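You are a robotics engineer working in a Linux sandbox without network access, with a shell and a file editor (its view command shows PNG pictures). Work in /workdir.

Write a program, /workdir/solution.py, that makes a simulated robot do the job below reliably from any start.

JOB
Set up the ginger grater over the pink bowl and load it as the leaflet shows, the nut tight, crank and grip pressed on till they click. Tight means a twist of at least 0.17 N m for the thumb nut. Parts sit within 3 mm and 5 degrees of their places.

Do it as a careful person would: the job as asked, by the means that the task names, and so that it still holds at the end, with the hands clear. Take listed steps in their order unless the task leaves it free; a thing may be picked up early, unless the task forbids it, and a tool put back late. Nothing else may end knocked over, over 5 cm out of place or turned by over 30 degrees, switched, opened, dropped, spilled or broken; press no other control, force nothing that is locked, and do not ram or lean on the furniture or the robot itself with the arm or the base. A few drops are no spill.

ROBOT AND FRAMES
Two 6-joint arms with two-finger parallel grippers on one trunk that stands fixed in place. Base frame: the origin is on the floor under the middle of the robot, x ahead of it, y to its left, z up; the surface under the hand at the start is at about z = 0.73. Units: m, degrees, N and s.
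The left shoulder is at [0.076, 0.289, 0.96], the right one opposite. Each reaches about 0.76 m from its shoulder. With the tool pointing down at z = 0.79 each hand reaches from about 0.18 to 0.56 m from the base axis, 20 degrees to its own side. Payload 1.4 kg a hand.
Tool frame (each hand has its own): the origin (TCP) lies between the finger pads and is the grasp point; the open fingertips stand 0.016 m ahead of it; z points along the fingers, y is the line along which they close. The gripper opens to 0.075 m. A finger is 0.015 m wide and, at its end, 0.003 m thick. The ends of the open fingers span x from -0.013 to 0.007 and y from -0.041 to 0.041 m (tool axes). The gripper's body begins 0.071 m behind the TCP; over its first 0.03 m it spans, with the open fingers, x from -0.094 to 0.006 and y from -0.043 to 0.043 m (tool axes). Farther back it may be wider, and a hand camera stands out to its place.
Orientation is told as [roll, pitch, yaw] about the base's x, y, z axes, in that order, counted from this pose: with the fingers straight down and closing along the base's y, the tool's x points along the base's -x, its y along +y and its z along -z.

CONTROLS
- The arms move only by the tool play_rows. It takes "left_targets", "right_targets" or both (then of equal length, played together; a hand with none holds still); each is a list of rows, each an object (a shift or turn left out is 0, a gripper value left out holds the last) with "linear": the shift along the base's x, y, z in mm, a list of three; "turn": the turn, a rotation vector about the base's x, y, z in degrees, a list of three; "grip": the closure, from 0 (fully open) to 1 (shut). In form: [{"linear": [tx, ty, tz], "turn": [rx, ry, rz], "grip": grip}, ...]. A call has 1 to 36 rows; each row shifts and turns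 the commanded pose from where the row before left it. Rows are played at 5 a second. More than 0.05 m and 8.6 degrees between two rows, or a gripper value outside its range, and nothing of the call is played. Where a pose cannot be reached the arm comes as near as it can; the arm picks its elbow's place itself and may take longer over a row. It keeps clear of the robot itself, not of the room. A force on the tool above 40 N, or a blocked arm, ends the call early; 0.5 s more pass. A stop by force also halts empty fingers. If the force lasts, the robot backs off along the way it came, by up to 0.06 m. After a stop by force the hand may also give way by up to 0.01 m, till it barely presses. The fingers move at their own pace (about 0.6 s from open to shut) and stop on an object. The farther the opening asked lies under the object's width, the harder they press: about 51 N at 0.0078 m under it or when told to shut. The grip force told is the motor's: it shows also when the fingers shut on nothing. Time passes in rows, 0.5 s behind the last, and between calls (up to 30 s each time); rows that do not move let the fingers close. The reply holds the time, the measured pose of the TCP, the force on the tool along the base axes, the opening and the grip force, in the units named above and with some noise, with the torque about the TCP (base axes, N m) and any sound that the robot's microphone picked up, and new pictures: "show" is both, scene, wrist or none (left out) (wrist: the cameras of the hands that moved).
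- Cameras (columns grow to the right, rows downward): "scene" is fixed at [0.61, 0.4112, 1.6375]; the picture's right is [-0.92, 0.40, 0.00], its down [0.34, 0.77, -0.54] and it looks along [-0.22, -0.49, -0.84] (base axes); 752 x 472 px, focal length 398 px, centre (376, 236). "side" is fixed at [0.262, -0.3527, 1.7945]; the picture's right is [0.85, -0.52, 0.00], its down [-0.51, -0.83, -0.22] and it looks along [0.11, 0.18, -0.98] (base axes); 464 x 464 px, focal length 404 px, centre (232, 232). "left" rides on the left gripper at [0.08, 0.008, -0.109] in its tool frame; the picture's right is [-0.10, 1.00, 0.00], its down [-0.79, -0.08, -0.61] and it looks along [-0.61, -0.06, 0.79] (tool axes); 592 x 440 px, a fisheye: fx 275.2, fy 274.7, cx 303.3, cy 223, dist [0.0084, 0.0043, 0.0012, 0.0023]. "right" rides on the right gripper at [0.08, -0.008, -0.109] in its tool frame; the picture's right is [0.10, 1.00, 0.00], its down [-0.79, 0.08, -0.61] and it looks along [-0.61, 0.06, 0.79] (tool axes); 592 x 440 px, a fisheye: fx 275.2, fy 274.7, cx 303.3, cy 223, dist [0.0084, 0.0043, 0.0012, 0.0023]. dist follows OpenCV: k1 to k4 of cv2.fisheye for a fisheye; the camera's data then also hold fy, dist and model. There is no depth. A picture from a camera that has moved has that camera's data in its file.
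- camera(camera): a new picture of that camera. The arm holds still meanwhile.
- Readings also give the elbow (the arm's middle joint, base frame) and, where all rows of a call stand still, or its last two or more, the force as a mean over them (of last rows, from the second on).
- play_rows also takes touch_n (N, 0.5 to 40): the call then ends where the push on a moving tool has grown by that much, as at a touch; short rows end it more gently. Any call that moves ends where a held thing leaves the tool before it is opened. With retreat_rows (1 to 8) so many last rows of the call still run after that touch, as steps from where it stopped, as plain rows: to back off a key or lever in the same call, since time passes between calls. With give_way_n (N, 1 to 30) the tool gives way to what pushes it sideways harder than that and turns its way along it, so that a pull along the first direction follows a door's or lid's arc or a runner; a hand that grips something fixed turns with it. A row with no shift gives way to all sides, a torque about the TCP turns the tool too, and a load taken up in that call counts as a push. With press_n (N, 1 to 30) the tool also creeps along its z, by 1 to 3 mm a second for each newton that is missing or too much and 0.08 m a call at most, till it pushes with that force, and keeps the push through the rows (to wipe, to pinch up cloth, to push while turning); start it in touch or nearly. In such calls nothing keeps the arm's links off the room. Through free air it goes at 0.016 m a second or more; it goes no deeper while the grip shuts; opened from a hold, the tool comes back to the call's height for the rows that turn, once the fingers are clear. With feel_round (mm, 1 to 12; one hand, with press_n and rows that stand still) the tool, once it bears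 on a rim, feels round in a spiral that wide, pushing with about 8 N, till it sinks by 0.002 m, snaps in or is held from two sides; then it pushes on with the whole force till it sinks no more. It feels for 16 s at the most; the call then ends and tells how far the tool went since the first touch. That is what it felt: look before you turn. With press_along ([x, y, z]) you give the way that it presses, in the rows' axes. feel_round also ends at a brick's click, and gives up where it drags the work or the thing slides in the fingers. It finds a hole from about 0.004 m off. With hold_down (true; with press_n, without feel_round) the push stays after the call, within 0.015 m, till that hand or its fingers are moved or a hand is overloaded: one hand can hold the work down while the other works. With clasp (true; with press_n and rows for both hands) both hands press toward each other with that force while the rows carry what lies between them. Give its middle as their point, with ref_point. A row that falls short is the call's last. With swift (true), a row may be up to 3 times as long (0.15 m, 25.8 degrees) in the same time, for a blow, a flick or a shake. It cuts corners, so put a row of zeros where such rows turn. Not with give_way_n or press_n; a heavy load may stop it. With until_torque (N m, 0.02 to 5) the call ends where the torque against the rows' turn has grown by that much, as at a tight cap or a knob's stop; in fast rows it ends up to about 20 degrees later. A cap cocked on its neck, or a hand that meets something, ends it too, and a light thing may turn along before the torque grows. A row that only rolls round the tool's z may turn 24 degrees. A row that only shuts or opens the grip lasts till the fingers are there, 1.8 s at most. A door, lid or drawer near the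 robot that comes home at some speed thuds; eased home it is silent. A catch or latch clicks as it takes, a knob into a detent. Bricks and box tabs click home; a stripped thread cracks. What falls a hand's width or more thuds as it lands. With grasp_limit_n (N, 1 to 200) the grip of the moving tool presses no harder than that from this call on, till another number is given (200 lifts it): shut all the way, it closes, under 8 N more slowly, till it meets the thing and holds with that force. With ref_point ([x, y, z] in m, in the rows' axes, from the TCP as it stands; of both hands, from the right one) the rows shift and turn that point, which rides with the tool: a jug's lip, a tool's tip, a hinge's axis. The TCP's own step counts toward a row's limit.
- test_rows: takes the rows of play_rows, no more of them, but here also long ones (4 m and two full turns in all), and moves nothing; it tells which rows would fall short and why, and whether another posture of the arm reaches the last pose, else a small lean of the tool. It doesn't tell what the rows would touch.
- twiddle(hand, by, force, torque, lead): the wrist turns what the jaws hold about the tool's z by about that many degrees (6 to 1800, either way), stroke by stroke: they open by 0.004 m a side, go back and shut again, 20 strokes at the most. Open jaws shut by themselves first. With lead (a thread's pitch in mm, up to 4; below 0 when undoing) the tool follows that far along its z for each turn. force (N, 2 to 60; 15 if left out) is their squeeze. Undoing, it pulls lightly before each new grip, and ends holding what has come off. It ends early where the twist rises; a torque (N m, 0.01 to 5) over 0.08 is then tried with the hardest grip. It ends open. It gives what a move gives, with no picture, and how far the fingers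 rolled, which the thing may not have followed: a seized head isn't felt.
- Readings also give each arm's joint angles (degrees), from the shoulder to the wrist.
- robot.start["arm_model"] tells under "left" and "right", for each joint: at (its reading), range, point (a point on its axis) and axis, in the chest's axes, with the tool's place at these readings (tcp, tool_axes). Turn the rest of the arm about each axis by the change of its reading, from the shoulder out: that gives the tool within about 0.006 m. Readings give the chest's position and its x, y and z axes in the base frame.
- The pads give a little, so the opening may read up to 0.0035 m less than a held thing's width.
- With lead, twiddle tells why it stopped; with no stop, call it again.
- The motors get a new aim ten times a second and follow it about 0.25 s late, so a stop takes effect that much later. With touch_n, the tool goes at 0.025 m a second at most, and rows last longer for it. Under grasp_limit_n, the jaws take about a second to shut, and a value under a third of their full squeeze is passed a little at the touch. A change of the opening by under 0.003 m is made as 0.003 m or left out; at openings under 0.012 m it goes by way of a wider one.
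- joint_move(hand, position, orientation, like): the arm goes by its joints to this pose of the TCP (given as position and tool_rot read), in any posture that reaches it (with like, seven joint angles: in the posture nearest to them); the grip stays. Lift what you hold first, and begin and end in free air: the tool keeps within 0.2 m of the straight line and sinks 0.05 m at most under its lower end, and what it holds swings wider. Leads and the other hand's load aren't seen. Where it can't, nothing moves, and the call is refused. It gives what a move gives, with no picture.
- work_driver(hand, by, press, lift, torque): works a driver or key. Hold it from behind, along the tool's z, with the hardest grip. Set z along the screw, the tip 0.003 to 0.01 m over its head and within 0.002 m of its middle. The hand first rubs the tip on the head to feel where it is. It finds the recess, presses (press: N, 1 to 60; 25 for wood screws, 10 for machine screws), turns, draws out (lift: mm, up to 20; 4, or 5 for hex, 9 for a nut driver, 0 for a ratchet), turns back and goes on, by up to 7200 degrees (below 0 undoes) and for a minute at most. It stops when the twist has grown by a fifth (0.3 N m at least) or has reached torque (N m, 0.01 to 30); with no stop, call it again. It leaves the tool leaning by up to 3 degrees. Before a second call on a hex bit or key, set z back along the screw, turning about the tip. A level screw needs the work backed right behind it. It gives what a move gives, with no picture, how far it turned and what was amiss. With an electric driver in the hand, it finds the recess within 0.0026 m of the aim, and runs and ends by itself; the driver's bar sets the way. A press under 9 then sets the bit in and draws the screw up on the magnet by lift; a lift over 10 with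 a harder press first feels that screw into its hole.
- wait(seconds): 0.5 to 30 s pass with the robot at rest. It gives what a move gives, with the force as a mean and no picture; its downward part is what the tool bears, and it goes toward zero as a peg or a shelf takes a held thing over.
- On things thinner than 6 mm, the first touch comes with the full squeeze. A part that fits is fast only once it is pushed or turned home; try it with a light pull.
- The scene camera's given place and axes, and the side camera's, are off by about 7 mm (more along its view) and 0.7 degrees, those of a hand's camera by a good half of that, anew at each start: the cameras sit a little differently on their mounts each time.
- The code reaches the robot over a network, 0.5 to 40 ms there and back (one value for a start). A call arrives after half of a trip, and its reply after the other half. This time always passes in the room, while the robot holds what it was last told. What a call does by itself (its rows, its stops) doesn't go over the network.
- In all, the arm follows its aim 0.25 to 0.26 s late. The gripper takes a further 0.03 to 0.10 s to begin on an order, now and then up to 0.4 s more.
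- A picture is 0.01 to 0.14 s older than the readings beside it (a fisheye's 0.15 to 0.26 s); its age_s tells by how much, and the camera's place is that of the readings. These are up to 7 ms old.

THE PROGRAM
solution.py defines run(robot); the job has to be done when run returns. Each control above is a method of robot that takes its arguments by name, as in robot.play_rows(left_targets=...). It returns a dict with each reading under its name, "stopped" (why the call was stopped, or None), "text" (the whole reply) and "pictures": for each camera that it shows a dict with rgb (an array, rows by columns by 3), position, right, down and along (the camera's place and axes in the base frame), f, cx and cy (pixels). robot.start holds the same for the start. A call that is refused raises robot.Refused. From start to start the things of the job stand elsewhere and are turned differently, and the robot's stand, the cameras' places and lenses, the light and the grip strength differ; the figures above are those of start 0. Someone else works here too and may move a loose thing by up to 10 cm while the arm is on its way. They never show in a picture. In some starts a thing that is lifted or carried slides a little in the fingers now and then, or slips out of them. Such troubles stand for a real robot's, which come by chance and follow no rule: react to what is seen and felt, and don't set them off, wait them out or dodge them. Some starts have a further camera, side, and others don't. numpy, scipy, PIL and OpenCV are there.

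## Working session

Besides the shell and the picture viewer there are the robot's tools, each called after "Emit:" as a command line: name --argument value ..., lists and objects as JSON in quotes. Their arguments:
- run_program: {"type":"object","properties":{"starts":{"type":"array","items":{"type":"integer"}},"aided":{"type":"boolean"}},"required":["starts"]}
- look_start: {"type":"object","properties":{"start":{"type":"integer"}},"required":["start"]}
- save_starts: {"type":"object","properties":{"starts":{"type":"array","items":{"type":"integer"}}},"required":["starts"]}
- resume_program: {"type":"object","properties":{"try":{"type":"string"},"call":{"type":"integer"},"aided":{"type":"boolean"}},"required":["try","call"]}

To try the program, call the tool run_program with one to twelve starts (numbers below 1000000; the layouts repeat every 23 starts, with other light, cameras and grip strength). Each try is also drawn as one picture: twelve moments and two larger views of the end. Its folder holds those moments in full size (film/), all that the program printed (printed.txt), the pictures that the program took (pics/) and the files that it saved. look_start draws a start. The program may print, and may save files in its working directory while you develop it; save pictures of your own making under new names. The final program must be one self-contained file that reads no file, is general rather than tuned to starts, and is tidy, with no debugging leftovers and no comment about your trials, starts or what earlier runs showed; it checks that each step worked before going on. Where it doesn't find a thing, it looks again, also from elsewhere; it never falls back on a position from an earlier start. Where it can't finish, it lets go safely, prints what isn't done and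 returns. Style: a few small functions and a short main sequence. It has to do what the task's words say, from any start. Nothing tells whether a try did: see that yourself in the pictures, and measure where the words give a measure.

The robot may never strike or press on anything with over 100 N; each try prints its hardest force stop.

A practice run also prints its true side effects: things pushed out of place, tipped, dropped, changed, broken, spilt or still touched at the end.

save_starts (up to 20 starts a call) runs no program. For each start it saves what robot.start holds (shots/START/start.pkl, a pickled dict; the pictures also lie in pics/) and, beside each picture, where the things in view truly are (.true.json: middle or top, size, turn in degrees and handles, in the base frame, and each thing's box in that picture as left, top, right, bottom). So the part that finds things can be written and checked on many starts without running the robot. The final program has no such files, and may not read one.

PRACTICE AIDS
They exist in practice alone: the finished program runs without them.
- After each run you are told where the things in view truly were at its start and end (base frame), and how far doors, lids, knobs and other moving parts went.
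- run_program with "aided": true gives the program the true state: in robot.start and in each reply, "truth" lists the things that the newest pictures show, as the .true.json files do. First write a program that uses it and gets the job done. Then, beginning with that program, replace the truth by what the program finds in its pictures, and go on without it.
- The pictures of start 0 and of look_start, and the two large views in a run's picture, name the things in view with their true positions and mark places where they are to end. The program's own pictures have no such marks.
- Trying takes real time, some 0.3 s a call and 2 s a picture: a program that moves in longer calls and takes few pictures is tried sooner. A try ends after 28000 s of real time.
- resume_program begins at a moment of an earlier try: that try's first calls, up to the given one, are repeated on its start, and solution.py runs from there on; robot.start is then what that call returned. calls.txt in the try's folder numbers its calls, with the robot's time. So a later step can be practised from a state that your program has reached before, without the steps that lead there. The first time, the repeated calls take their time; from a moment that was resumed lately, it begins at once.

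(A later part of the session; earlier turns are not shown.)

```bash
cd /workdir/dev; cat >> ../src/67_grasps.py <<'E'
def on_top(world, points):
    """How far each set of points lies within the part of the table that the things stood on at first."""
    planes = ConvexHull(world.table).equations
    return -(points[..., :2] @ planes[:, :2].T + planes[:, 2]).max((-2, -1))


def free_spots(thing):
    """Random poses on the table in which a thing is well clear of all others, and of the room kept for the base."""
    world, kind = thing.world, thing.kind
    poses = on_table(*world.chance.uniform((220, -520, -180), (560, 520, 180), (2000, 3)).T) @ kind.rests[0]
    skins = at(poses, kind.skin)
    gaps = gap_to(obstacles(world, thing) + [(BASE.shape, pose) for pose in world.kept], skins, np.zeros(len(kind.skin)))
    return poses[(gaps > 30) & (on_top(world, skins) > 15)][:min(3000 // len(kind.folds), 500)]


def next_hop(thing, goal):
    """The arm, grasp and width to pick a thing up with, and where to put it down for another grasp if that pays.
    The goal tells what each grasp costs each arm in the end."""
    arms = [arm for arm in thing.world.arms if not arm.busy]
    here = np.array([grasp_costs(arm, thing, [thing.pose], LIFT)[0] for arm in arms])
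    here *= thing.world.chance.uniform(1, 1.15, here.shape)
    ahead = final = np.array([goal(arm) for arm in arms])
    if (here + final[:, None]).min() > 8:
        spots = free_spots(thing)
        there = np.array([grasp_costs(arm, thing, spots, LIFT).min(1) for arm in arms])
        for _ in range(3):
            via = there + (there + ahead[:, None]).min((0, 2))[:, None] + 2
            ahead = np.minimum(final, via.min(1, initial=np.inf))
    costs = here + ahead[:, None]
    if np.isinf(costs.min()):
        raise Setback(f"no grasp suits the {thing.name}")
    index, fold, grasp = np.unravel_index(costs.argmin(), costs.shape)
    stop = spots[via[index, :, grasp].argmin()] if ahead[index, grasp] < final[index, grasp] else None
    return arms[index], thing.kind.folds[fold] @ thing.kind.grasps[grasp], thing.kind.widths[grasp], stop


E
python3 - <<'E'
from sub import *
sub('67','def opening(','LIFT = (0, 0, 35)\n\n\ndef opening(')
sub('50','self.table, self.sighted = np.zeros((0, 2)), []','self.table, self.kept, self.sighted = np.zeros((0, 2)), np.zeros((0, 4, 4)), []')
redef('75','fetch','''
def fetch(thing, goal, pick_up=True):
    """Hands a thing on by way of the table till one grasp takes it to its goal. Tells the arm for that grasp."""
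    for _ in range(8):
        locate(thing)
        arm, grasp, width, stop = next_hop(thing, goal)
        if stop is None and not pick_up:
            return arm
        rest(arm.other)
        pick(arm, thing, grasp, width)
        if stop is None:
            return arm
        set_down(arm, thing, stop)
    raise Setback(f"the {thing.name} does not get to where it is needed")


def carry_to(arm, thing, seat):
    """Carries the held thing to just over its seat, turned the way that suits the arm best."""
    places = seat.place @ thing.kind.folds
    joints = arm.joints_for(seat.host.pose @ places @ shift(z=[[seat.depth * seat.snug], [seat.clear]]) @ inv(thing.place))
    ease = np.minimum(slack(joints), 20).min(0) + gap_to(obstacles(arm.world, thing), *arm_balls(arm, joints[0], arm.width + 14))
    lowest = (hand_balls(arm.links(joints[0])[-1], arm.width + 14)[0][..., 2] - HAND_BALLS[:, 3]).min(1)
    best = np.argmax(ease - norm(joints[0] - arm.read) / 20 + 100 * np.minimum(np.minimum(slack(joints).min(0) - 2, lowest - TABLE), 0))
    seat.place = places[best]
    travel(arm, joints[1, best])


def set_down(arm, thing, pose):
    seat = Seat(arm.world, pose, 0, clear=35)
    carry_to(arm, thing, seat)
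    look(arm, thing)
    glide(arm, over(thing, seat, 12))
    nudge(arm, over(thing, seat, 8))
    slide(arm, -EYE[2, :3], 25, 1)
    let_go(arm, arm.world)
    lay_down(thing, shift(*(thing.pose - pose)[:2, 3]) @ pose, 8)
''')
redef('75','bring','''
def bring(arm, thing, seat):
    carry_to(arm, thing, seat)
    watch(thing, seat, [arm])
    frame_mouth(arm, thing, seat)
''')
sub('70','def lay_down(thing, pose):','def lay_down(thing, pose, doubt=30):')
sub('70','spread(30, 30, 0.3, 0.5, 0.5, 15)','spread(doubt, doubt, 0.3, 0.5, 0.5, doubt / 2)')
E
grep -n "def over" -A3 ../src/75*
```

```text
65:def over(thing, seat, height, aside=EYE):
66-    """The pose of the tool that holds the thing so high over its seat."""
67-    return seat.pose @ aside @ shift(z=height) @ inv(thing.place)
68-
```

```bash
cd /workdir/dev; python3 - <<'E'
from sub import *
redef('67','best_grasp','''
def best_grasp(arm, thing, kind, push=(0, 0, 0)):
    """The tool's place, and the width, to work on a fitted thing with."""
    costs = grasp_costs(arm, thing, [thing.pose], (0, 0, 0), 16, push, kind)[0]
    if np.isinf(costs.min()):
        raise Setback(f"the {arm.side} hand cannot get at the {thing.name}")
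    fold, grasp = np.unravel_index(costs.argmin(), costs.shape)
    return kind.folds[fold] @ kind.grasps[grasp], kind.widths[grasp]
''')
redef('75','Seat','''
class Seat:
    """Where a thing belongs on its host, and for how long a stretch it slides in; a snug seat takes it only part of the way."""

    def __init__(self, thing, host, place, depth, push=5, clear=20, mouth=8, snug=False, handicap=0, arm=None):
        self.thing, self.host, self.place, self.depth, self.push, self.snug = thing, host, place, depth, push, snug
        self.clear, self.mouth, self.handicap, self.arm = depth + clear, depth + mouth, handicap, arm

    @property
    def pose(self):
        return self.host.pose @ self.place

    @property
    def miss(self):
        return to_step(inv(self.pose) @ self.thing.pose)

    def over(self, height, aside=EYE):
        """The pose of the tool that holds the thing so high over the seat."""
        return self.pose @ aside @ shift(z=height) @ inv(self.thing.place)

    def costs(self, arm):
        pose = self.pose @ shift(z=self.depth * self.snug)
        costs = grasp_costs(arm, self.thing, [pose], pose[:3, 2] * self.clear, 10)[0].min(0)
        return costs + (self.handicap if self.arm in (None, arm) else np.inf)
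''')
redef('75','miss_of',''); redef('75','over','')
import re
for f in ('75_handle','77_nut'):
    p=f'/workdir/src/{f}.py'; s=open(p).read()
    s=re.sub(r'miss_of\((thing|nut), seat\)','seat.miss',s); s=re.sub(r'(?<![.\w])over\((thing|nut), seat, ','seat.over(',s)
    s=s.replace('Seat(arm.world, pose','Seat(thing, arm.world, pose')
    open(p,'w').write(s)
E
cat > ../src/80_job.py <<'E'
# ---------------------------------------------------------------- the job

def seats(w):
    hub_in_sight = CRANK.grasps[:, 0, 0] < 0
    every = [Seat(w.bowl, w.base, shift(-39, 0, 15.7), 3, push=2),
             Seat(w.column, w.base, shift(60, -11, 15.2), 15.8),
             Seat(w.nut, w.base, shift(60, -52.1, 22.4), 9.3, handicap=np.where(UPRIGHT, 0, np.inf)),
             Seat(w.housing, w.column, shift(-5.5, 11, 52), 18),
             Seat(w.drum, w.housing, shift(-2.8, 0, 52.3) @ turn("y", -90), 70, clear=38, mouth=-25, arm=w.left),
             Seat(w.crank, w.drum, shift(z=-44.6) @ turn("x", 180) @ turn("z", -90), 13.9, push=3, snug=True,
                  handicap=np.where(hub_in_sight, 0, 20), arm=w.right),
             Seat(w.grip, w.crank, shift(55, 0, 13.7), 16.3, push=3, snug=True, arm=w.right),
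             Seat(w.hopper, w.housing, shift(-1.5, 0, 83.6), 13.4),
             Seat(w.ginger, w.hopper, shift(13.5, 0, -5.8), 61.8),
             Seat(w.second_ginger, w.hopper, shift(-13.5, 0, -5.8), 61.8),
             Seat(w.pusher, w.hopper, shift(z=30.2), 25.8, push=2)]
    return {seat.thing: seat for seat in every}


E
python3 - <<'E'
from sub import *
sub('hooks.py','''def miss_of(thing,seat):
    m=to_step(inv(seat.pose)@thing.pose); a=thing.parent
    log('miss',m); return m
''','''_miss=Seat.miss.fget
def _lmiss(s):
    m=_miss(s)
    if getattr(_D,'mn',0)!=_D.n: log('miss',m)
    _D.mn=_D.n; return m
Seat.miss=property(_lmiss)
''')
sub('hooks.py',"inspect find scan'","inspect find scan set_down press_crank clamp_grip lower_crank'")
E
cat > m4.py <<'E'
@harness
def run(robot):
    w=begin(robot); S=seats(w); th=w.crank; seat=S[th]
    w.drum.put(w.housing,S[w.drum].place,spread(.3,.3,.5,.3,.3,3)); w.left.busy=True
    look(w.right,w.housing,w.drum)
    a=fetch(th,seat.costs); log('width',a.width); bring(a,th,seat); snap(w,'over'); enter(a,th,seat,seat.depth-6)
    slide(a,-seat.pose[:3,2],seat.miss[2]+4,3); watch(th,seat,w.arms); seat.miss; snap(w,'in')
E
cat > t_dbg3.py <<'E'
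exec(open('t_dbg.py').read())
w,R_=state('035*','seen'); S=seats(w); th=w.crank; seat=S[th]; a=w.right
w.drum.put(w.housing,S[w.drum].place,spread(.3,.3,.5,.3,.3,3)); w.left.busy=True
f=lambda c:[(int(i//36),int(-180+10*(i%36)),round(float(c[i]),1)) for i in np.flatnonzero(np.isfinite(c))]
print(f(seat.costs(a))); t0=time.time(); r=next_hop(th,seat.costs); print(_s(r),time.time()-t0)
E
python3 t_dbg3.py; python3 build.py m4 '035*' seen
```

```text
[]
resume /workdir/runs/035_start14 call 481Traceback (most recent call last):
  File "/workdir/dev/t_dbg3.py", line 5, in <module>
    print(f(seat.costs(a))); t0=time.time(); r=next_hop(th,seat.costs); print(_s(r),time.time()-t0)
                                               ~~~~~~~~^^^^^^^^^^^^^^^
  File "/tmp/_lib.py", line 1045, in next_hop
    raise Setback(f"no grasp suits the {thing.name}")
load.Setback: no grasp suits the crank
```

```bash
cd /workdir/dev; sed -i '$d' t_dbg3.py; cat >> t_dbg3.py <<'E'
for g in (36+33,36+34,36+35,36*3+33,36*3):
  for z in (13.9,48):
    T=seat.pose@shift(z=z)@CRANK.grasps[g]; why(a,th,T,23.5); c,r=arm_balls(a,a.joints_for(T)[None],23.5); o,s=arm_balls(w.left,w.left.read,w.left.width); D=cdist(c[0],o)-r[:,None]-s; i,j=np.unravel_index(D.argmin(),D.shape); print('  arm',D.min(),i,j,c[0,i],o[j])
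print(w.left.read,to_step(inv(w.drum.pose)@w.left.pose))
E
python3 t_dbg3.py
```

```text
[ 39.  29.  99.  31. -16.  32.] slack 55.3 [('drum', 7.1, [1.0, 18.0, -32.0]), ('housing', -0.8, [-2.0, 22.0, -50.0])] fence 176.0
  arm -61.80704950145663 6 7 [ 411.1    4.3 1055.7] [ 415.7    5.2 1069.1]
[ 35.  24. 105.  27. -15.  28.] slack 58.8 [] fence 177.0
  arm -35.61938581729551 6 7 [ 414.6  -33.3 1056.8] [ 415.7    5.2 1069.1]
[ 37.  35.  86.  45. -10.  31.] slack 41.3 [('housing', 3.3, [-2.0, 22.0, -50.0])] fence 166.0
  arm -49.77828949610742 7 7 [ 426.1  -10.6 1087.3] [ 415.7    5.2 1069.1]
[33. 31. 93. 41. -9. 27.] slack 44.6 [] fence 166.0
  arm -32.56242443563205 6 6 [ 450.6  -31.8 1054.1] [ 427.9   -4.6 1029. ]
[34. 43. 71. 59. -4. 30.] slack 26.9 [('housing', 3.5, [1.0, 18.0, -32.0])] fence 144.0
  arm -48.87422300282512 80 6 [ 429.9  -31.5 1031.3] [ 427.9   -4.6 1029. ]
[31. 39. 79. 56. -3. 26.] slack 30.4 [] fence 144.0
  arm -14.837878830029844 80 6 [ 431.4  -65.6 1031.3] [ 427.9   -4.6 1029. ]
[ 39.  29.  97.  31. -16.  31.] slack 55.0 [('housing', -0.8, [-2.0, 22.0, -50.0])] fence 171.0
  arm -62.631605723889024 6 7 [ 416.4    4.1 1055.8] [ 415.7    5.2 1069.1]
[ 35.  25. 104.  27. -14.  27.] slack 58.5 [] fence 172.0
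  arm -35.29461636554881 6 7 [ 419.8  -33.5 1056.9] [ 415.7    5.2 1069.1]
[32. 56. 50. 77.  2. 28.] slack 9.4 [('housing', 7.9, [5.0, 14.0, -7.0])] fence 118.0
  arm -29.809831897289392 80 6 [ 466.3  -30.  1026.1] [ 427.9   -4.6 1029. ]
[29. 50. 60. 72.  2. 25.] slack 14.1 [] fence 118.0
  arm -4.316466900226487 80 6 [ 467.7  -64.1 1026.1] [ 427.9   -4.6 1029. ]
[-40.7  34.5  86.6  56.9  -0.3  46.1] [ 10.2  -1.1  51.4  -0.2 -89.5   0.3]
```

```bash
cd /workdir/dev; cat > t_dbg3.py <<'E'
exec(open('t_dbg.py').read())
w,R_=state('035*','seen'); S=seats(w); th=w.crank; seat=S[th]; a=w.right
w.drum.put(w.housing,S[w.drum].place,spread(.3,.3,.5,.3,.3,3))
f=lambda c:[(int(i//36),int(-180+10*(i%36)),round(float(c[i]),1)) for i in np.flatnonzero(np.isfinite(c))]
print(f(seat.costs(a))); t0=time.time(); r=next_hop(th,seat.costs); print(_s(r),time.time()-t0)
way=-w.drum.pose[:3,2]
g,wd=best_grasp(w.left,w.drum,DRUM,28*way); L=w.left; L.read=L.joints_for(w.drum.pose@g); L.width=57; print(L.read,L.strain(L.read,28*way),(w.drum.pose@g)[:3,2]); L.busy=True
print(f(seat.costs(a)))
th.put(w.drum,seat.place@shift(z=6),spread(1)); g,wd=best_grasp(a,th,HUB_PRESS,-25*way); j=a.joints_for(th.pose@g); print(j,a.strain(j,-25*way),(th.pose@g)[:3,2],sound_grasps(HUB_PRESS).mean())
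th.put(w.drum,seat.place,spread(1)); print('grip',f(S[w.grip].costs(a)),_s(next_hop(w.grip,S[w.grip].costs)))
w.grip.put(th,S[w.grip].place@shift(z=6),spread(1)); print(sound_grasps(GRIP_CLAMP).mean()); g,wd=best_grasp(a,w.grip,GRIP_CLAMP); print(a.joints_for(w.grip.pose@g),(w.grip.pose@g)[:3,2])
E
python3 t_dbg3.py
```

```text
bash:  6391 Killed                     python3 t_dbg3.py
```

```bash
cd /workdir/dev; free -m | head -2; cat /sys/fs/cgroup/memory.max 2>/dev/null; ps aux --sort=-rss | head -4 | cut -c1-150; python3 - <<'E'
from sub import *
sub('67','''        there = np.array([grasp_costs(arm, thing, spots, LIFT).min(1) for arm in arms])
''','''        there = np.hstack([[grasp_costs(arm, thing, some, LIFT).min(1) for arm in arms] for some in np.array_split(spots, 40)])
''')
E
/usr/bin/time -f %MkB python3 t_dbg3.py
```

```text
               total        used        free      shared  buff/cache   available
Mem:            3984         223        3863          13          43        3761
USER       PID %CPU %MEM    VSZ   RSS TTY      STAT START   TIME COMMAND
root         1  0.2  0.3  65576 13356 ?        S<Ll 05:19   0:41 /process_api --firecracker-init --addr 0.0.0.0:2024 --max-ws-buffer-size 32768 --bloc
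agent     6417  0.0  0.1   7112  4216 ?        R    09:25   0:00 ps aux --sort=-rssbash: /usr/bin/time: No such file or directory
```

```bash
cd /workdir/dev; echo "import resource; print(resource.getrusage(0).ru_maxrss//1000,'MB')" >> t_dbg3.py; (ulimit -v 3000000; python3 -u t_dbg3.py 2>&1 | tail -20)
```

```text
[(1, 160, 4.1), (1, 170, 4.0), (3, 160, 4.1), (3, 170, 3.2)]
(right [ 32.2 10.3 7. -20.5 116.4 -116.4] 13.50 None) 0.010195493698120117
[-16.8  18.4 151.7 -49.5 -57.   57.8] [ -5.6  -0.6  -2.1  -6.  -13.1  -0. ] [ 0.2 -0.9 -0.3]
[(1, 160, 4.1), (1, 170, 4.0), (3, 160, 4.1), (3, 170, 3.2)]
[ 16.6  38.1 148.3 -78.5  67.4 -68. ] [ 5.5 -0.5 -1.4 -2.4  8.9  0. ] [ 0.1  1.  -0.1] 0.05128205128205128
grip [(0, -90, 3.9), (0, -80, 2.5), (0, -70, 2.2), (0, -60, 2.2), (0, -50, 2.5), (0, -40, 2.9), (0, -30, 3.5), (0, -20, 4.6), (0, -10, 7.3), (0, 10, 6.1), (0, 20, 4.1), (0, 30, 3.1), (0, 40, 2.4), (0, 50, 1.9), (0, 60, 1.6), (0, 70, 1.5), (0, 80, 1.8), (0, 90, 5.7), (1, -90, 3.9), (1, -80, 2.5), (1, -70, 2.2), (1, -60, 2.2), (1, -50, 2.5), (1, -40, 2.9), (1, -30, 3.5), (1, -20, 4.6), (1, -10, 7.3), (1, 10, 6.1), (1, 20, 4.1), (1, 30, 3.1), (1, 40, 2.4), (1, 50, 1.9), (1, 60, 1.6), (1, 70, 1.5), (1, 80, 1.8), (1, 90, 5.7)] (right [ -8.9 0. 11.4 115.7 -0. 137.9] 25 [ 390.2 -419.5 741.9 95.1 45.8 -97.6])
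1.0
[32.5 46.9 65.6 61.1 -3.4 28.2] [ 0.2  0.  -1. ]
484 MB
```

```bash
cd /workdir/dev; python3 - <<'E'
from sub import *
sub('30','pinch((0, 0, 20), yaw, 0, lean, range(-60, 61, 10))) for yaw in range(0, 180, 20) for lean in (-25, 0, 25)','pinch((0, 0, 28), yaw, 0, lean, (-15, 0, 15))) for yaw in range(0, 180, 15) for lean in (-30, -15, 0, 15, 30)')
sub('67','np.array_split(spots, 40)','np.array_split(spots, 80)')
E
cat > m4.py <<'E'
@harness
def run(robot):
    w=begin(robot); S=seats(w); th=w.crank; seat=S[th]
    let_go(w.left,w.housing); confirm(w.drum,S[w.drum]); snap(w,'drum')
    fetch(w.grip,S[w.grip].costs,False) if 0 else 0
    a=fetch(th,seat.costs); log('width',a.width); snap(w,'picked')
    take_hold(w.left,w.drum,*best_grasp(w.left,w.drum,DRUM,-28*w.drum.pose[:3,2]))
    bring(a,th,seat); snap(w,'over'); enter(a,th,seat,seat.depth-6)
    slide(a,-seat.pose[:3,2],seat.miss[2]+4,3); watch(th,seat,w.arms); seat.miss; snap(w,'in')
E
python3 -u t_dbg3.py 2>&1 | sed -n 5p; python3 build.py m4 '035*' seen
```

```text
[ 11.7  39.4 139.5 -67.   60.6  51. ] [ 5.5 -0.3 -1.  -1.7  3.9  1.5] [ 0.3  0.9 -0.2] 1.0
resume /workdir/runs/035_start14 call 481
```

Emit:
resume_program --try "035_start14" --call 481 --aided true

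```text
start 14: the program ran to its end; ended at 669 s after 7 calls; force stops 0; side effects: none; picture: runs/038_start14/film.png
truly, at the start (base frame, m): grater base middle [0.378, 0.079, 0.745], turned -89.0 degrees; catch bowl middle [0.455, 0.298, 0.76], turned 96.0 degrees; grater column middle [0.229, 0.131, 0.765], turned 26.0 degrees; drum housing middle [0.314, -0.349, 0.778], turned -145.0 degrees; grating drum middle [0.242, 0.312, 0.764], turned 93.0 degrees; feed hopper middle [0.411, -0.251, 0.758], turned 25.0 degrees; ginger chunk middle [0.385, 0.429, 0.748], turned 81.0 degrees; ginger chunk middle [0.425, 0.52, 0.748], turned -131.0 degrees; pusher middle [0.416, -0.51, 0.764], turned -77.0 degrees; thumb nut middle [0.31, -0.095, 0.739], turned -9.0 degrees; grater crank middle [0.502, -0.07, 0.74], turned 125.0 degrees; crank grip middle [0.209, -0.234, 0.742], turned 64.0 degrees; drum cradle middle [0.242, 0.321, 0.742], turned -87.0 degrees; leaflet middle [0.693, 0.051, 0.863], turned -89.0 degrees
truly, at the end (base frame, m): grater base middle [0.378, 0.079, 0.745], turned -89.0 degrees; catch bowl middle [0.379, 0.118, 0.775], turned 62.0 degrees; grater column middle [0.368, 0.018, 0.779], turned -89.0 degrees; drum housing middle [0.378, 0.024, 0.844], turned -88.0 degrees; grating drum middle [0.378, 0.034, 0.847], turned -29.0 degrees; feed hopper middle [0.411, -0.251, 0.758], turned 25.0 degrees; ginger chunk middle [0.385, 0.429, 0.748], turned 81.0 degrees; ginger chunk middle [0.425, 0.52, 0.748], turned -131.0 degrees; pusher middle [0.416, -0.51, 0.764], turned -77.0 degrees; thumb nut middle [0.328, 0.018, 0.76], turned 20.0 degrees; grater crank middle [0.502, -0.07, 0.74], turned 125.0 degrees; crank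 grip middle [0.209, -0.234, 0.742], turned 64.0 degrees; leaflet middle [0.693, 0.051, 0.863], turned -89.0 degrees; drum cradle middle [0.242, 0.321, 0.742], turned -86.0 degrees
CRASH Setback('the drum is not seen in its place')
```

```bash
cd /workdir; ./L 038 | grep -v "grp" | tail -70
```

```text
 483 > let_go left housing
 486 > confirm drum _
 487 see l housing 0.66 154 d [-1.1 -0.5 0.2 0.2 0.2 0.7] sd 2.01 err [-0.2 5.1 1.8]
 487 see l drum 0.23 31 d [-0.4 -0.4 1.9 0.2 -0.1 0.1] sd 1.05 err [-0.3 -2.1 2.6]
 488 see r housing 0.83 223 d [-0.1 -0.1 0.2 -0. 0.1 0.6] sd 0.74 err [-0.1 5.1 1.8]
 488 see r drum 0.35 24 d [0.3 -0.6 0.3 -0.2 -0.2 -0.] sd 0.55 err [-0.2 -2.1 2.6]
 488 SETBACK the drum is not seen in its place
 488 CRASH the drum is not seen in its place
 488 END cpu 1.86
```

```bash
cd /workdir/dev; python3 t_fit.py '038*' 487:drum 488:drum
```

```text
0.2244216076327126 29.972053948423437 [-0.47 -0.33  1.68  0.17 -0.17  0.09] [0.96 0.89 1.05 0.58 0.51 0.49]
0.756775032638745 94.65848104849293 [-2.76 -0.63  6.54  0.51 -0.36  0.  ] [0.96 0.89 1.05 0.58 0.51 0.49]
0.3211223246315539 22.67383732544836 [ 0.27 -0.5   0.26 -0.22 -0.27 -0.02] [0.47 0.5  0.55 0.45 0.45 0.45]
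0.5837408293795423 33.38694991826804 [-0.54  1.31 10.74 -0.43  1.21  0.19] [0.47 0.5  0.55 0.45 0.45 0.45]
```

View /workdir/v/a.png

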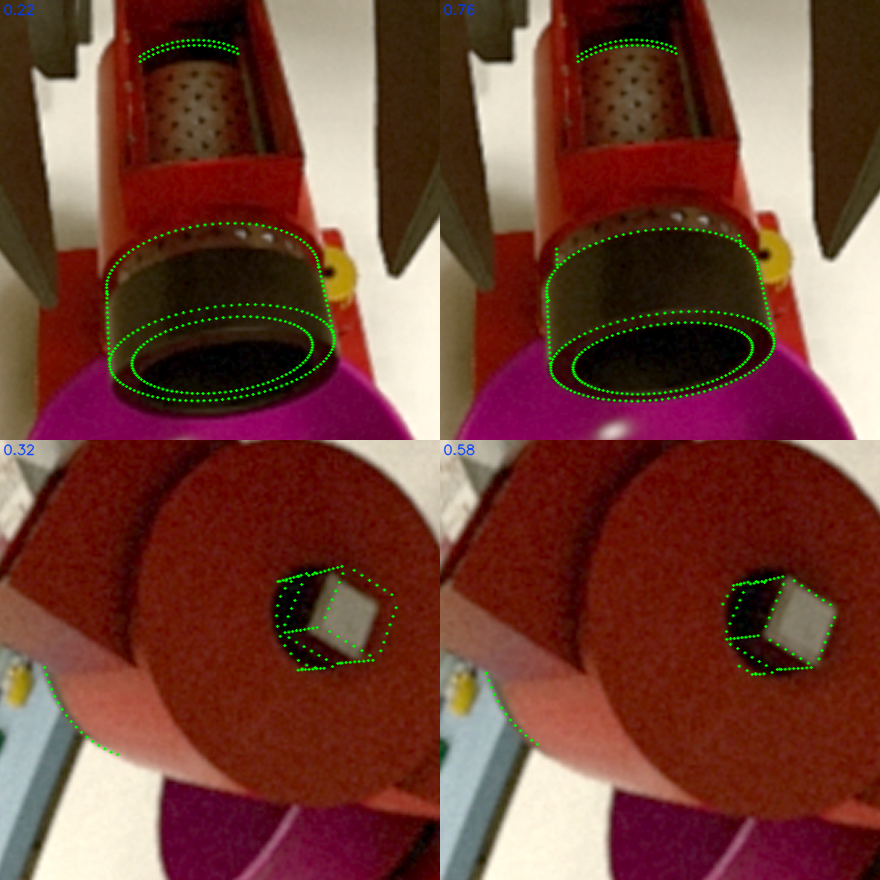

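```bash
cd /workdir/dev; python3 - <<'E'
from sub import *
sub('75','a snug seat takes it only part of the way."""','the first grasp may leave it short by so much."""')
sub('75','snug=False, handicap','short=0, handicap')
sub('75','self.push, self.snug = thing, host, place, depth, push, snug','self.push, self.short = thing, host, place, depth, push, short')
sub('75','shift(z=self.depth * self.snug)\n        costs = grasp_costs(arm, self.thing, [pose], pose[:3, 2] * self.clear, 10)','shift(z=self.short)\n        costs = grasp_costs(arm, self.thing, [pose], pose[:3, 2] * (self.clear - self.short), 10)')
sub('75','[seat.depth * seat.snug]','[seat.short]')
sub('75','if seat.miss[2] > 4:','if seat.miss[2] > seat.short + 4:')
sub('80','mouth=-25, arm','mouth=-25, short=6, arm')
sub('80','push=3, snug=True,\n','push=3, short=14,\n')
sub('80','push=3, snug=True, arm','push=3, short=8, arm')
redef('75','confirm','''
def confirm(thing, seat):
    """Takes the thing as fitted, if a camera sees it so."""
    play = spread(0.4, 0.4, 4, 1, 1, 3) if seat.short else spread(0.3, 0.4)
    thing.put(seat.host, seat.place @ shift(z=np.clip(seat.miss[2], 0, seat.short)), play)
    seat.host.loosen(spread(0.5, 0.8))
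    if not any([look(arm, seat.host, thing) for arm in thing.world.arms]):
        raise Setback(f"the {thing.name} is not seen in its place")
''')
E
cat > m4.py <<'E'
@harness
def run(robot):
    w=begin(robot); S=seats(w); th=w.crank; seat=S[th]
    let_go(w.left,w.housing); confirm(w.drum,S[w.drum]); snap(w,'drum')
    a=fetch(th,seat.costs); log('width',a.width); snap(w,'picked')
    way=-w.drum.pose[:3,2]
    take_hold(w.left,w.drum,*best_grasp(w.left,w.drum,DRUM,28*way))
    w.drum.hang_on(w.left); drive({w.left:w.left.read}); slide(w.left,way,15,6); S[w.drum].miss; drive({w.left:w.left.read+w.left.strain(w.left.read,3*way)}); S[w.drum].miss
    w.drum.put(w.housing,S[w.drum].place,spread(.4,.4,2,1,1,3)); w.housing.loosen(spread(.7,1))
    bring(a,th,seat); snap(w,'over'); enter(a,th,seat,seat.depth-6)
    slide(a,-seat.pose[:3,2],seat.miss[2]+4,3); watch(th,seat,w.arms); seat.miss; snap(w,'in')
E
python3 build.py m4 '035*' seen
```

```text
resume /workdir/runs/035_start14 call 481
```

Emit:
resume_program --try "035_start14" --call 481 --aided true

```text
start 14: the program ran to its end; ended at 740 s after 60 calls; force stops 0; side effects: rotary crank is still touched; picture: runs/039_start14/film.png
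truly, at the start (base frame, m): grater base middle [0.378, 0.079, 0.745], turned -89.0 degrees; catch bowl middle [0.455, 0.298, 0.76], turned 96.0 degrees; grater column middle [0.229, 0.131, 0.765], turned 26.0 degrees; drum housing middle [0.314, -0.349, 0.778], turned -145.0 degrees; grating drum middle [0.242, 0.312, 0.764], turned 93.0 degrees; feed hopper middle [0.411, -0.251, 0.758], turned 25.0 degrees; ginger chunk middle [0.385, 0.429, 0.748], turned 81.0 degrees; ginger chunk middle [0.425, 0.52, 0.748], turned -131.0 degrees; pusher middle [0.416, -0.51, 0.764], turned -77.0 degrees; thumb nut middle [0.31, -0.095, 0.739], turned -9.0 degrees; grater crank middle [0.502, -0.07, 0.74], turned 125.0 degrees; crank grip middle [0.209, -0.234, 0.742], turned 64.0 degrees; drum cradle middle [0.242, 0.321, 0.742], turned -87.0 degrees; leaflet middle [0.693, 0.051, 0.863], turned -89.0 degrees
truly, at the end (base frame, m): grater base middle [0.378, 0.079, 0.745], turned -89.0 degrees; catch bowl middle [0.379, 0.118, 0.775], turned 62.0 degrees; grater column middle [0.368, 0.018, 0.779], turned -89.0 degrees; drum housing middle [0.378, 0.024, 0.844], turned -88.0 degrees; grating drum middle [0.378, 0.034, 0.847], turned -29.0 degrees; feed hopper middle [0.411, -0.251, 0.758], turned 25.0 degrees; ginger chunk middle [0.385, 0.429, 0.748], turned 81.0 degrees; ginger chunk middle [0.425, 0.52, 0.748], turned -131.0 degrees; pusher middle [0.416, -0.51, 0.764], turned -77.0 degrees; grater crank middle [0.395, -0.164, 0.776], turned -70.0 degrees; crank grip middle [0.209, -0.234, 0.742], turned 64.0 degrees; drum cradle middle [0.242, 0.321, 0.742], turned -86.0 degrees; leaflet middle [0.693, 0.051, 0.863], turned -89.0 degrees; tape measure middle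 [0.69, -0.5, 0.763], turned -78.0 degrees
CRASH Setback('the drum is not where it was')
```

```bash
cd /workdir; ./L 039 | grep -v "grp" | tail -70
```

```text
 483 > let_go left housing
 486 > confirm drum _
 486 miss [-0.1 -1.5 6.9 -0.1 1.5 0.2]
 487 see l housing 0.68 173 d [-0.7 -0.3 0. 0.3 -0. 0.7] sd 1.97 err [-0.2 5.1 1.8]
 487 see l drum 0.74 92 d [-2.6 -0.3 0.7 0.4 -0.2 -0.] sd 4.10 err [-0.7 4. 0.1]
 488 see r housing 0.83 223 d [-0. -0.5 0.2 -0.2 0.1 0.6] sd 0.95 err [-0.3 5.2 1.8]
 488 see r drum 0.36 21 d [1.6 -0.3 0.4 -0.6 -0.4 0.] sd 1.38 err [-0.8 4.1 0.1]
 488 SNAP drum cpu 2.03 t 668.30
 488 > fetch crank _
 488 > inspect crank
 491 > scan _
 491 see r crank 0.48 76 d [2.5 1.2 2.9 -0.7 0.1 0.5] sd 2.33 err [2.2 4.8 1.]
 491 > find crank
 491 > pick right crank [39.1 10.8 7. 89.8 7.9 7.9] 13.50
 495 see r crank 0.83 115 d [2.6 -0.9 1.5 -0.8 0.4 0.6] sd 4.81 err [2. 4.8 1.]
 497 see r crank 0.81 121 d [0.7 -1.6 0.7 -0.4 0.2 0.3] sd 1.37 err [2. 4.7 1.]
 499 see r crank 0.62 76 d [0.3 -0.5 0.4 -0.2 0.1 -0.] sd 0.88 err [2. 4.7 1.]
 507 see r crank 0.65 90 d [1.7 2.6 -3. -1.7 -3.4 -3.5] sd 2.32 err [2.5 4.4 1.2]
 507 > set_down right crank [413.9 -124.9 742.4 79.3 -52.6 -56.7]
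 511 see r crank 0.58 81 d [0.2 0.5 -0.1 -0.3 -0.3 -0.6] sd 0.94 err [3.3 2.9 0.9]
 514 slid 0.01 of 25 F 5.11
 514 > let_go right _
 517 > inspect crank
 520 > scan _
 520 see r crank 0.75 108 d [1.5 2. -0.1 0.6 -1.3 0.1] sd 10.81 err [1.6 1.5 1.]
 520 see r crank 0.74 106 d [-0. 0.3 0.1 0.1 -0. -0.1] sd 1.25 err [1.3 1.1 1.1]
 520 see r grip 0.81 45 d [-2.9 -1.6 2.2 -0.3 -0.7 -0.3] sd 4.06 err [2.8 -1.6 0.4]
 520 > find crank
 520 > pick right crank [39.1 10.8 7. -10.7 122. -122.] 13.50
 524 see r crank 0.79 92 d [2.1 -1.4 -1.9 0.2 0.2 -0.1] sd 6.17 err [3.7 2.4 1.]
 526 see r crank 0.80 117 d [-0.1 -1.2 0.3 0.1 0.4 -0.7] sd 1.31 err [3.7 2.2 1.]
 528 see r crank 0.84 120 d [-1.1 -0.3 0.9 -0.5 0.7 -1.4] sd 1.05 err [3.2 2.6 0.9]
 534 see r crank 0.82 92 d [0.9 0.2 0.7 -0.5 0.4 -0.4] sd 2.24 err [3.2 2.6 1.2]
 534 width 13.10
 534 SNAP picked cpu 6.83 t 731.10
 537 see l drum 0.67 81 d [0.5 -0.1 1. 0. 0. 0.] sd 2.04 err [-1.1 3.8 0.3]
 539 see l drum 0.62 93 d [0.4 -0.2 0.3 -0.1 -0.1 -0.] sd 1.59 err [-1.1 3.9 0.4]
 541 see l drum 0.55 87 d [0.5 -0.1 -0.8 0.1 -0.2 -0.] sd 1.44 err [-1.1 3.9 0.4]
 541 SETBACK the drum is not where it was
 541 CRASH the drum is not where it was
 541 END cpu 7.75
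```

```bash
cd /workdir/dev; N=440 python3 show.py '039*' 541:drum 491:crank 499:crank 511:crank 534:crank 488:drum; sed -n 1,72p dims.py | cut -c1-220 | head -50
```

```text
from load import *
import inspect
from scipy.spatial import cKDTree
def defaults(fn): return {k:float(v.default) for k,v in inspect.signature(fn).parameters.items()}
def bundle(fn,P,views,poses,free=None,reaches=(5,4,3,3,2,2,2),sig=3.,verbose=True,blockers=None,places=None,prior=None,share=None):
    P=dict(P); free=list(P) if free is None else free; n=len(free); P0=np.array([P[k] for k in free]); poses=list(poses)
    for reach in reaches:
        S=fn(**P); D=[]
        for k in free:
            for e in (1e-3,-1e-3,1e-5,-1e-5):
                Sk=fn(**{**P,k:P[k]+e})
                if len(Sk.lines)==len(S.lines): D.append((Sk,e)); break
            else: D.append((S,1)); print('no derivative',k)
        data=[]
        for i,(v,pose) in enumerate(zip(views,poses)):
            pl=places[i] if places else [EYE]
            out=lambda S:np.vstack([at(q,S.outline(inv(pose@q)[:3,3])[0]) for q in pl])
            pts,px,nr,w=visible_lines(v,[(S,q) for q in pl],pose,blockers[i] if blockers else ())
            allp=out(S); idx=cKDTree(allp).query(pts)[1]
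            w=w*np.where(crowded(px,nr),.2,1)
            off,st=edges_across(v,px,nr,reach)
            J=[((v.project(at(pose@from_step(d),pts))-px)*nr).sum(1)*100 for d in np.eye(6)/100]
            for Sk,e in D:
                q=out(Sk)
                J.append(((v.project(at(pose,q[idx]))-px)*nr).sum(1)/e if len(q)==len(allp) else 0*w)
            data.append((np.array(J).T,off,st,w,v.grain))
        x=np.zeros(n+6*len(views)); cur=np.array([P[k] for k in free])
        for width in np.geomspace(reach*.7,max(reach*.2,.5),6):
            H=np.diag(np.r_[[1/sig**2]*n,np.tile([1/400]*3+[1/100]*3,len(views))]); g=np.zeros(len(x)); g[:n]=(P0-cur)/sig**2; sc=[]
            for i,(J,off,st,w,gr) in enumerate(data):
                ii=np.r_[n+6*i:n+6*i+6,0:n]; rows=np.arange(len(w))
                m=off-(J@x[ii])[:,None]; b=np.argmax(np.sqrt(st)/(1+(m/(2*width))**2),1)
                cl=st[rows,b]/(st[rows,b]+gr+3); W=J.T*w*cl/(1+(m[rows,b]/width)**2)**2/width**2/2
                H[np.ix_(ii,ii)]+=W@J; g[ii]+=W@off[rows,b]; sc.append(w@(np.minimum(2*cl,1)*(abs(m[rows,b])<.9))/w.sum())
            for i,pr in enumerate(prior or []):
                if pr is None: continue
                r=lambda d:to_step(poses[i]@from_step(d)@inv(pr[0]))/pr[1]
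                r0=r(np.zeros(6)); A=np.array([(r(d)-r0)*100 for d in np.eye(6)/100]).T; ii=slice(n+6*i,n+6*i+6)
                H[ii,ii]+=A.T@A; g[ii]-=A.T@r0
            for i,j in enumerate(share or []):
                if j is None or j==i: continue
                a,b=slice(n+6*i,n+6*i+6),slice(n+6*j,n+6*j+6); d=to_step(inv(poses[j])@poses[i]); I=np.eye(6)*1e5
                H[a,a]+=I; H[b,b]+=I; H[a,b]-=I; H[b,a]-=I; g[a]-=I@d; g[b]+=I@d
            x=np.linalg.solve(H,g)
        for k,d in zip(free,x): P[k]+=d
        poses=[p@from_step(x[n+6*i:n+6*i+6]) for i,p in enumerate(poses)]
    sd=np.sqrt(np.diag(np.linalg.inv(H)))
    if verbose:
        print(', '.join(f'{k}={P[k]:.2f}' for k in free)); print('sd',sd[:n]); print('scores',np.array(sc))
    return P,poses
```

View /workdir/v/a.png

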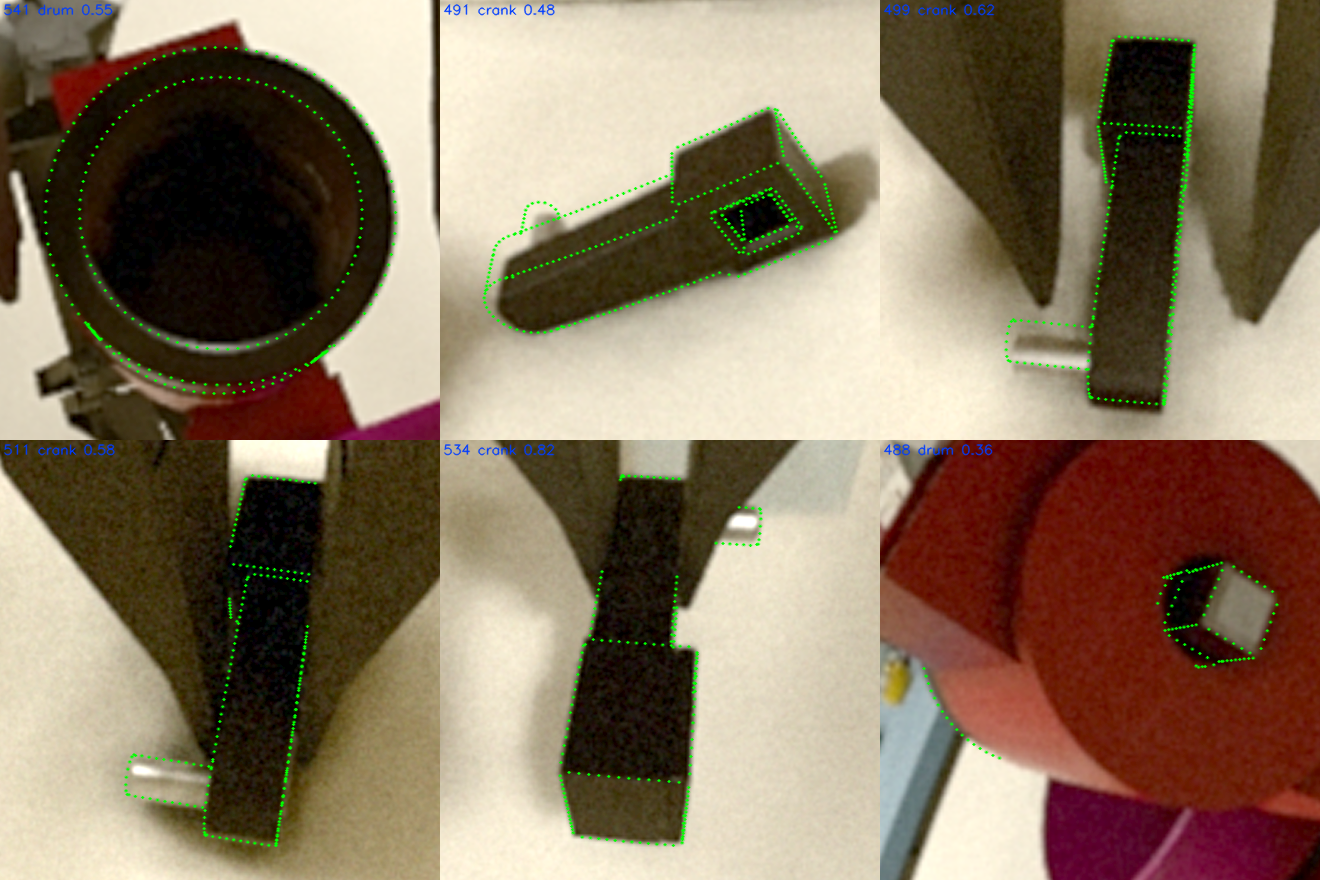

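```bash
cd /workdir/dev; sed -i 's/pts,px,nr,w=visible_lines/pts,px,nr,w,tn=visible_lines/; s/off,st=edges_across(v,px,nr,reach)/off,st,_=edges_across(v,px,nr,tn,reach)/' dims.py; cat > d_crank.py <<'E'
from dims import *
import show
def crank(hub=12,hz=18,half=8.5,z0=.2,z1=13.7,L=55,re=9,pr=4,pz=30,s0=7,s1=5.4,sz=1.5):
    return Shape([box(*square(hub, (0, hz))), box((hub, L), both(half), (z0, z1)),
                    lathe([(z0, re), (z1, re)], shift(L)), lathe([(z1, pr), (pz, pr)], shift(L))],
                   [wedge(square(s0, 0), square(s1, sz)), box(*square(s1, (sz, 13)))], tint=DARK, tinted=(-1, 18.5))
V=[];Q=[];B=[]
for run in ('036','037','039'):
    d=glob.glob(f'../runs/{run}*')[0]; seen=set()
    for r in pickle.load(open(d+'/rec.pkl','rb'))[0]:
        if r['name']=='crank' and r['k'] not in seen:
            seen.add(r['k']); v=View(show.picture(d,r['k'],r['cam']),None); bl=[(show.SH[s],p) for s,p in r['blockers']]
            V.append(v); B.append(bl); Q.append(best_fit(v,[(crank(),EYE)],r['pose'],spread(4,4),bl).pose)
P,Q=bundle(crank,defaults(crank),V,Q,free=[k for k in defaults(crank) if k!='L'],blockers=B)
sheet([overlay(v,[([(crank(**P),EYE)],q)],n=330,pad=10,blockers=b) for v,q,b in list(zip(V,Q,B))[:8]],4)
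E
python3 d_crank.py
```

```text
hub=11.75, hz=17.76, half=8.04, z0=0.14, z1=13.70, re=8.73, pr=3.82, pz=29.12, s0=6.71, s1=5.22, sz=1.37
sd [0.06 0.08 0.16 0.08 0.1  0.1  0.06 0.24 0.26 0.19 0.25]
scores [0.72 0.7  0.73 0.86 0.81 0.81 0.68 0.55 0.88 0.93 0.92 0.9  0.84]
```

View /workdir/v/a.png

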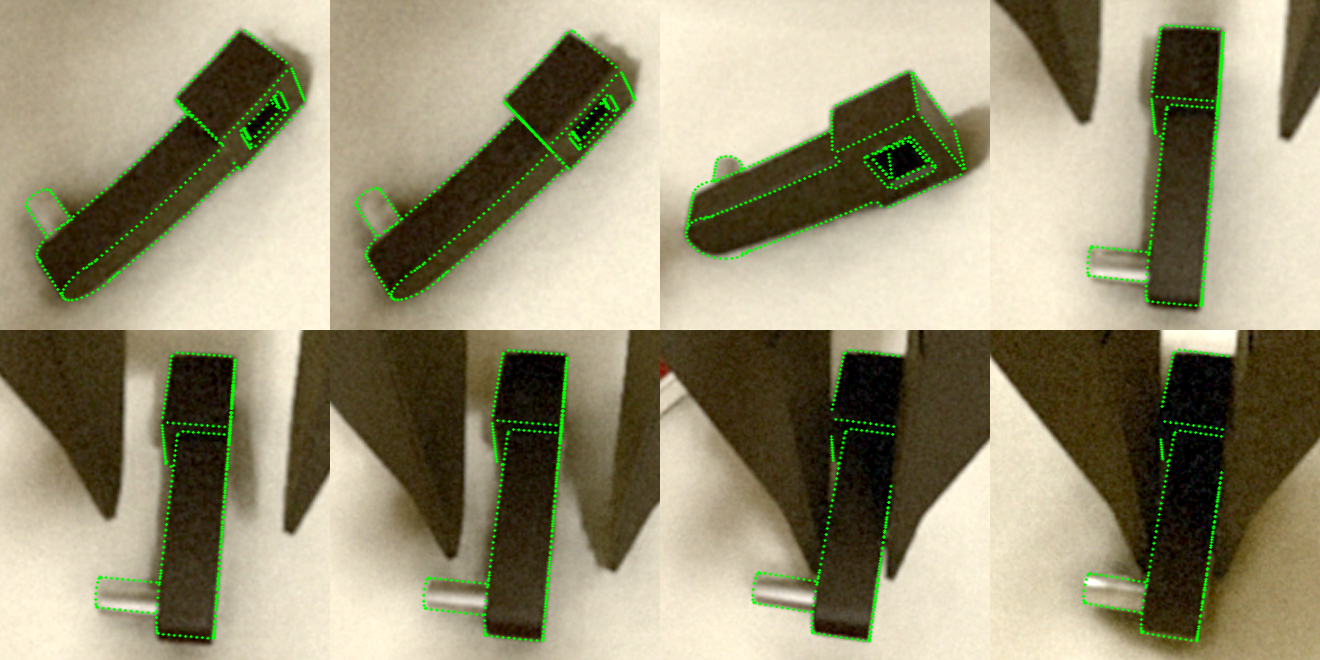

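```bash
cd /workdir/dev; python3 - <<'E'
from sub import *
sub('30','''box((12, 55), both(9.25), (0.2, 13.7)),
                    lathe([(0.2, 9.25), (13.7, 9.25)], shift(55)), lathe([(13.7, 4), (30, 4)], shift(55))],
                   [wedge(square(7, 0), square(5.4, 1.5)), box(*square(5.4, (1.5, 13)))]''','''box((12, 56), both(8), (0, 14)),
                    lathe([(0, 8), (14, 8)], shift(56)), lathe([(14, 4), (29.7, 4)], shift(56))],
                   [wedge(square(6.8, 0), square(5.3, 1.5)), box(*square(5.3, (1.5, 13)))]''')
sub('30','[(13.5, pinch((x, 0, 7), bite=5, lean=90)) for x in (36, 41)]','[(14, pinch((x, 0, 7), bite=4, lean=90)) for x in (37, 42)]')
sub('30','shift(z=12.4) @ turn("y", 3)','shift(z=13) @ turn("y", 5.2)')
sub('80','shift(55, 0, 13.7), 16.3','shift(56, 0, 14), 16')
sub('40','''        found = weights @ (np.minimum(2 * clear, 1) * tinted[rows, best] * (abs(misses[rows, best]) < 0.9))
        result = Fit(pose, weighted @ slopes, found / (weights.sum() + 1), found, drift @ prior @ drift)
''','''        found = np.minimum(2 * clear, 1) * tinted[rows, best] * (abs(misses[rows, best]) < 0.9)
        murky = sample(view.tints[DARK], pixels + np.multiply.outer((-2, 2), normals)).min(0) > 1
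        expected = weights @ np.where(murky, np.maximum(found, 0.35), 1) + 1
        result = Fit(pose, weighted @ slopes, weights @ found / expected, weights @ found, drift @ prior @ drift)
''')
E
cat > m4.py <<'E'
@harness
def run(robot):
    w=begin(robot); S=seats(w); th=w.crank; seat=S[th]; a=w.right; th.loosen(spread(1,2)); look(a,th)
    way=-w.drum.pose[:3,2]
    take_hold(w.left,w.drum,*best_grasp(w.left,w.drum,DRUM,28*way))
    w.drum.hang_on(w.left); drive({w.left:w.left.read}); slide(w.left,way,15,6); S[w.drum].miss; drive({w.left:w.left.read+w.left.strain(w.left.read,3*way)}); S[w.drum].miss
    w.drum.put(w.housing,S[w.drum].place,spread(.4,.4,2,1,1,3)); w.housing.loosen(spread(.7,1))
    bring(a,th,seat); snap(w,'over'); enter(a,th,seat,seat.depth-6)
    slide(a,-seat.pose[:3,2],seat.miss[2]+4,3); watch(th,seat,w.arms); seat.miss; snap(w,'in')
E
python3 build.py m4 '039*' picked
```

```text
resume /workdir/runs/039_start14 call 534
```

Emit:
resume_program --try "039_start14" --call 534 --aided true

```text
start 14: the program ran to its end; ended at 775 s after 48 calls; force stops 0; side effects: rotary drum is still touched; rotary crank is still touched; picture: runs/040_start14/film.png
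truly, at the start (base frame, m): grater base middle [0.378, 0.079, 0.745], turned -89.0 degrees; catch bowl middle [0.455, 0.298, 0.76], turned 96.0 degrees; grater column middle [0.229, 0.131, 0.765], turned 26.0 degrees; drum housing middle [0.314, -0.349, 0.778], turned -145.0 degrees; grating drum middle [0.242, 0.312, 0.764], turned 93.0 degrees; feed hopper middle [0.411, -0.251, 0.758], turned 25.0 degrees; ginger chunk middle [0.385, 0.429, 0.748], turned 81.0 degrees; ginger chunk middle [0.425, 0.52, 0.748], turned -131.0 degrees; pusher middle [0.416, -0.51, 0.764], turned -77.0 degrees; thumb nut middle [0.31, -0.095, 0.739], turned -9.0 degrees; grater crank middle [0.502, -0.07, 0.74], turned 125.0 degrees; crank grip middle [0.209, -0.234, 0.742], turned 64.0 degrees; drum cradle middle [0.242, 0.321, 0.742], turned -87.0 degrees; leaflet middle [0.693, 0.051, 0.863], turned -89.0 degrees
truly, at the end (base frame, m): grater base middle [0.378, 0.079, 0.745], turned -89.0 degrees; catch bowl middle [0.379, 0.118, 0.775], turned 62.0 degrees; grater column middle [0.368, 0.018, 0.779], turned -89.0 degrees; drum housing middle [0.378, 0.024, 0.844], turned -88.0 degrees; grating drum middle [0.378, 0.027, 0.847], turned -79.0 degrees; feed hopper middle [0.411, -0.251, 0.758], turned 25.0 degrees; ginger chunk middle [0.385, 0.429, 0.748], turned 81.0 degrees; ginger chunk middle [0.425, 0.52, 0.748], turned -131.0 degrees; pusher middle [0.416, -0.51, 0.764], turned -77.0 degrees; thumb nut middle [0.328, 0.018, 0.76], turned 20.0 degrees; grater crank middle [0.407, -0.034, 0.846], turned 4.0 degrees; crank grip middle [0.209, -0.234, 0.742], turned 64.0 degrees; leaflet middle [0.693, 0.051, 0.863], turned -89.0 degrees; drum cradle middle [0.242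, 0.321, 0.742], turned -86.0 degrees
```

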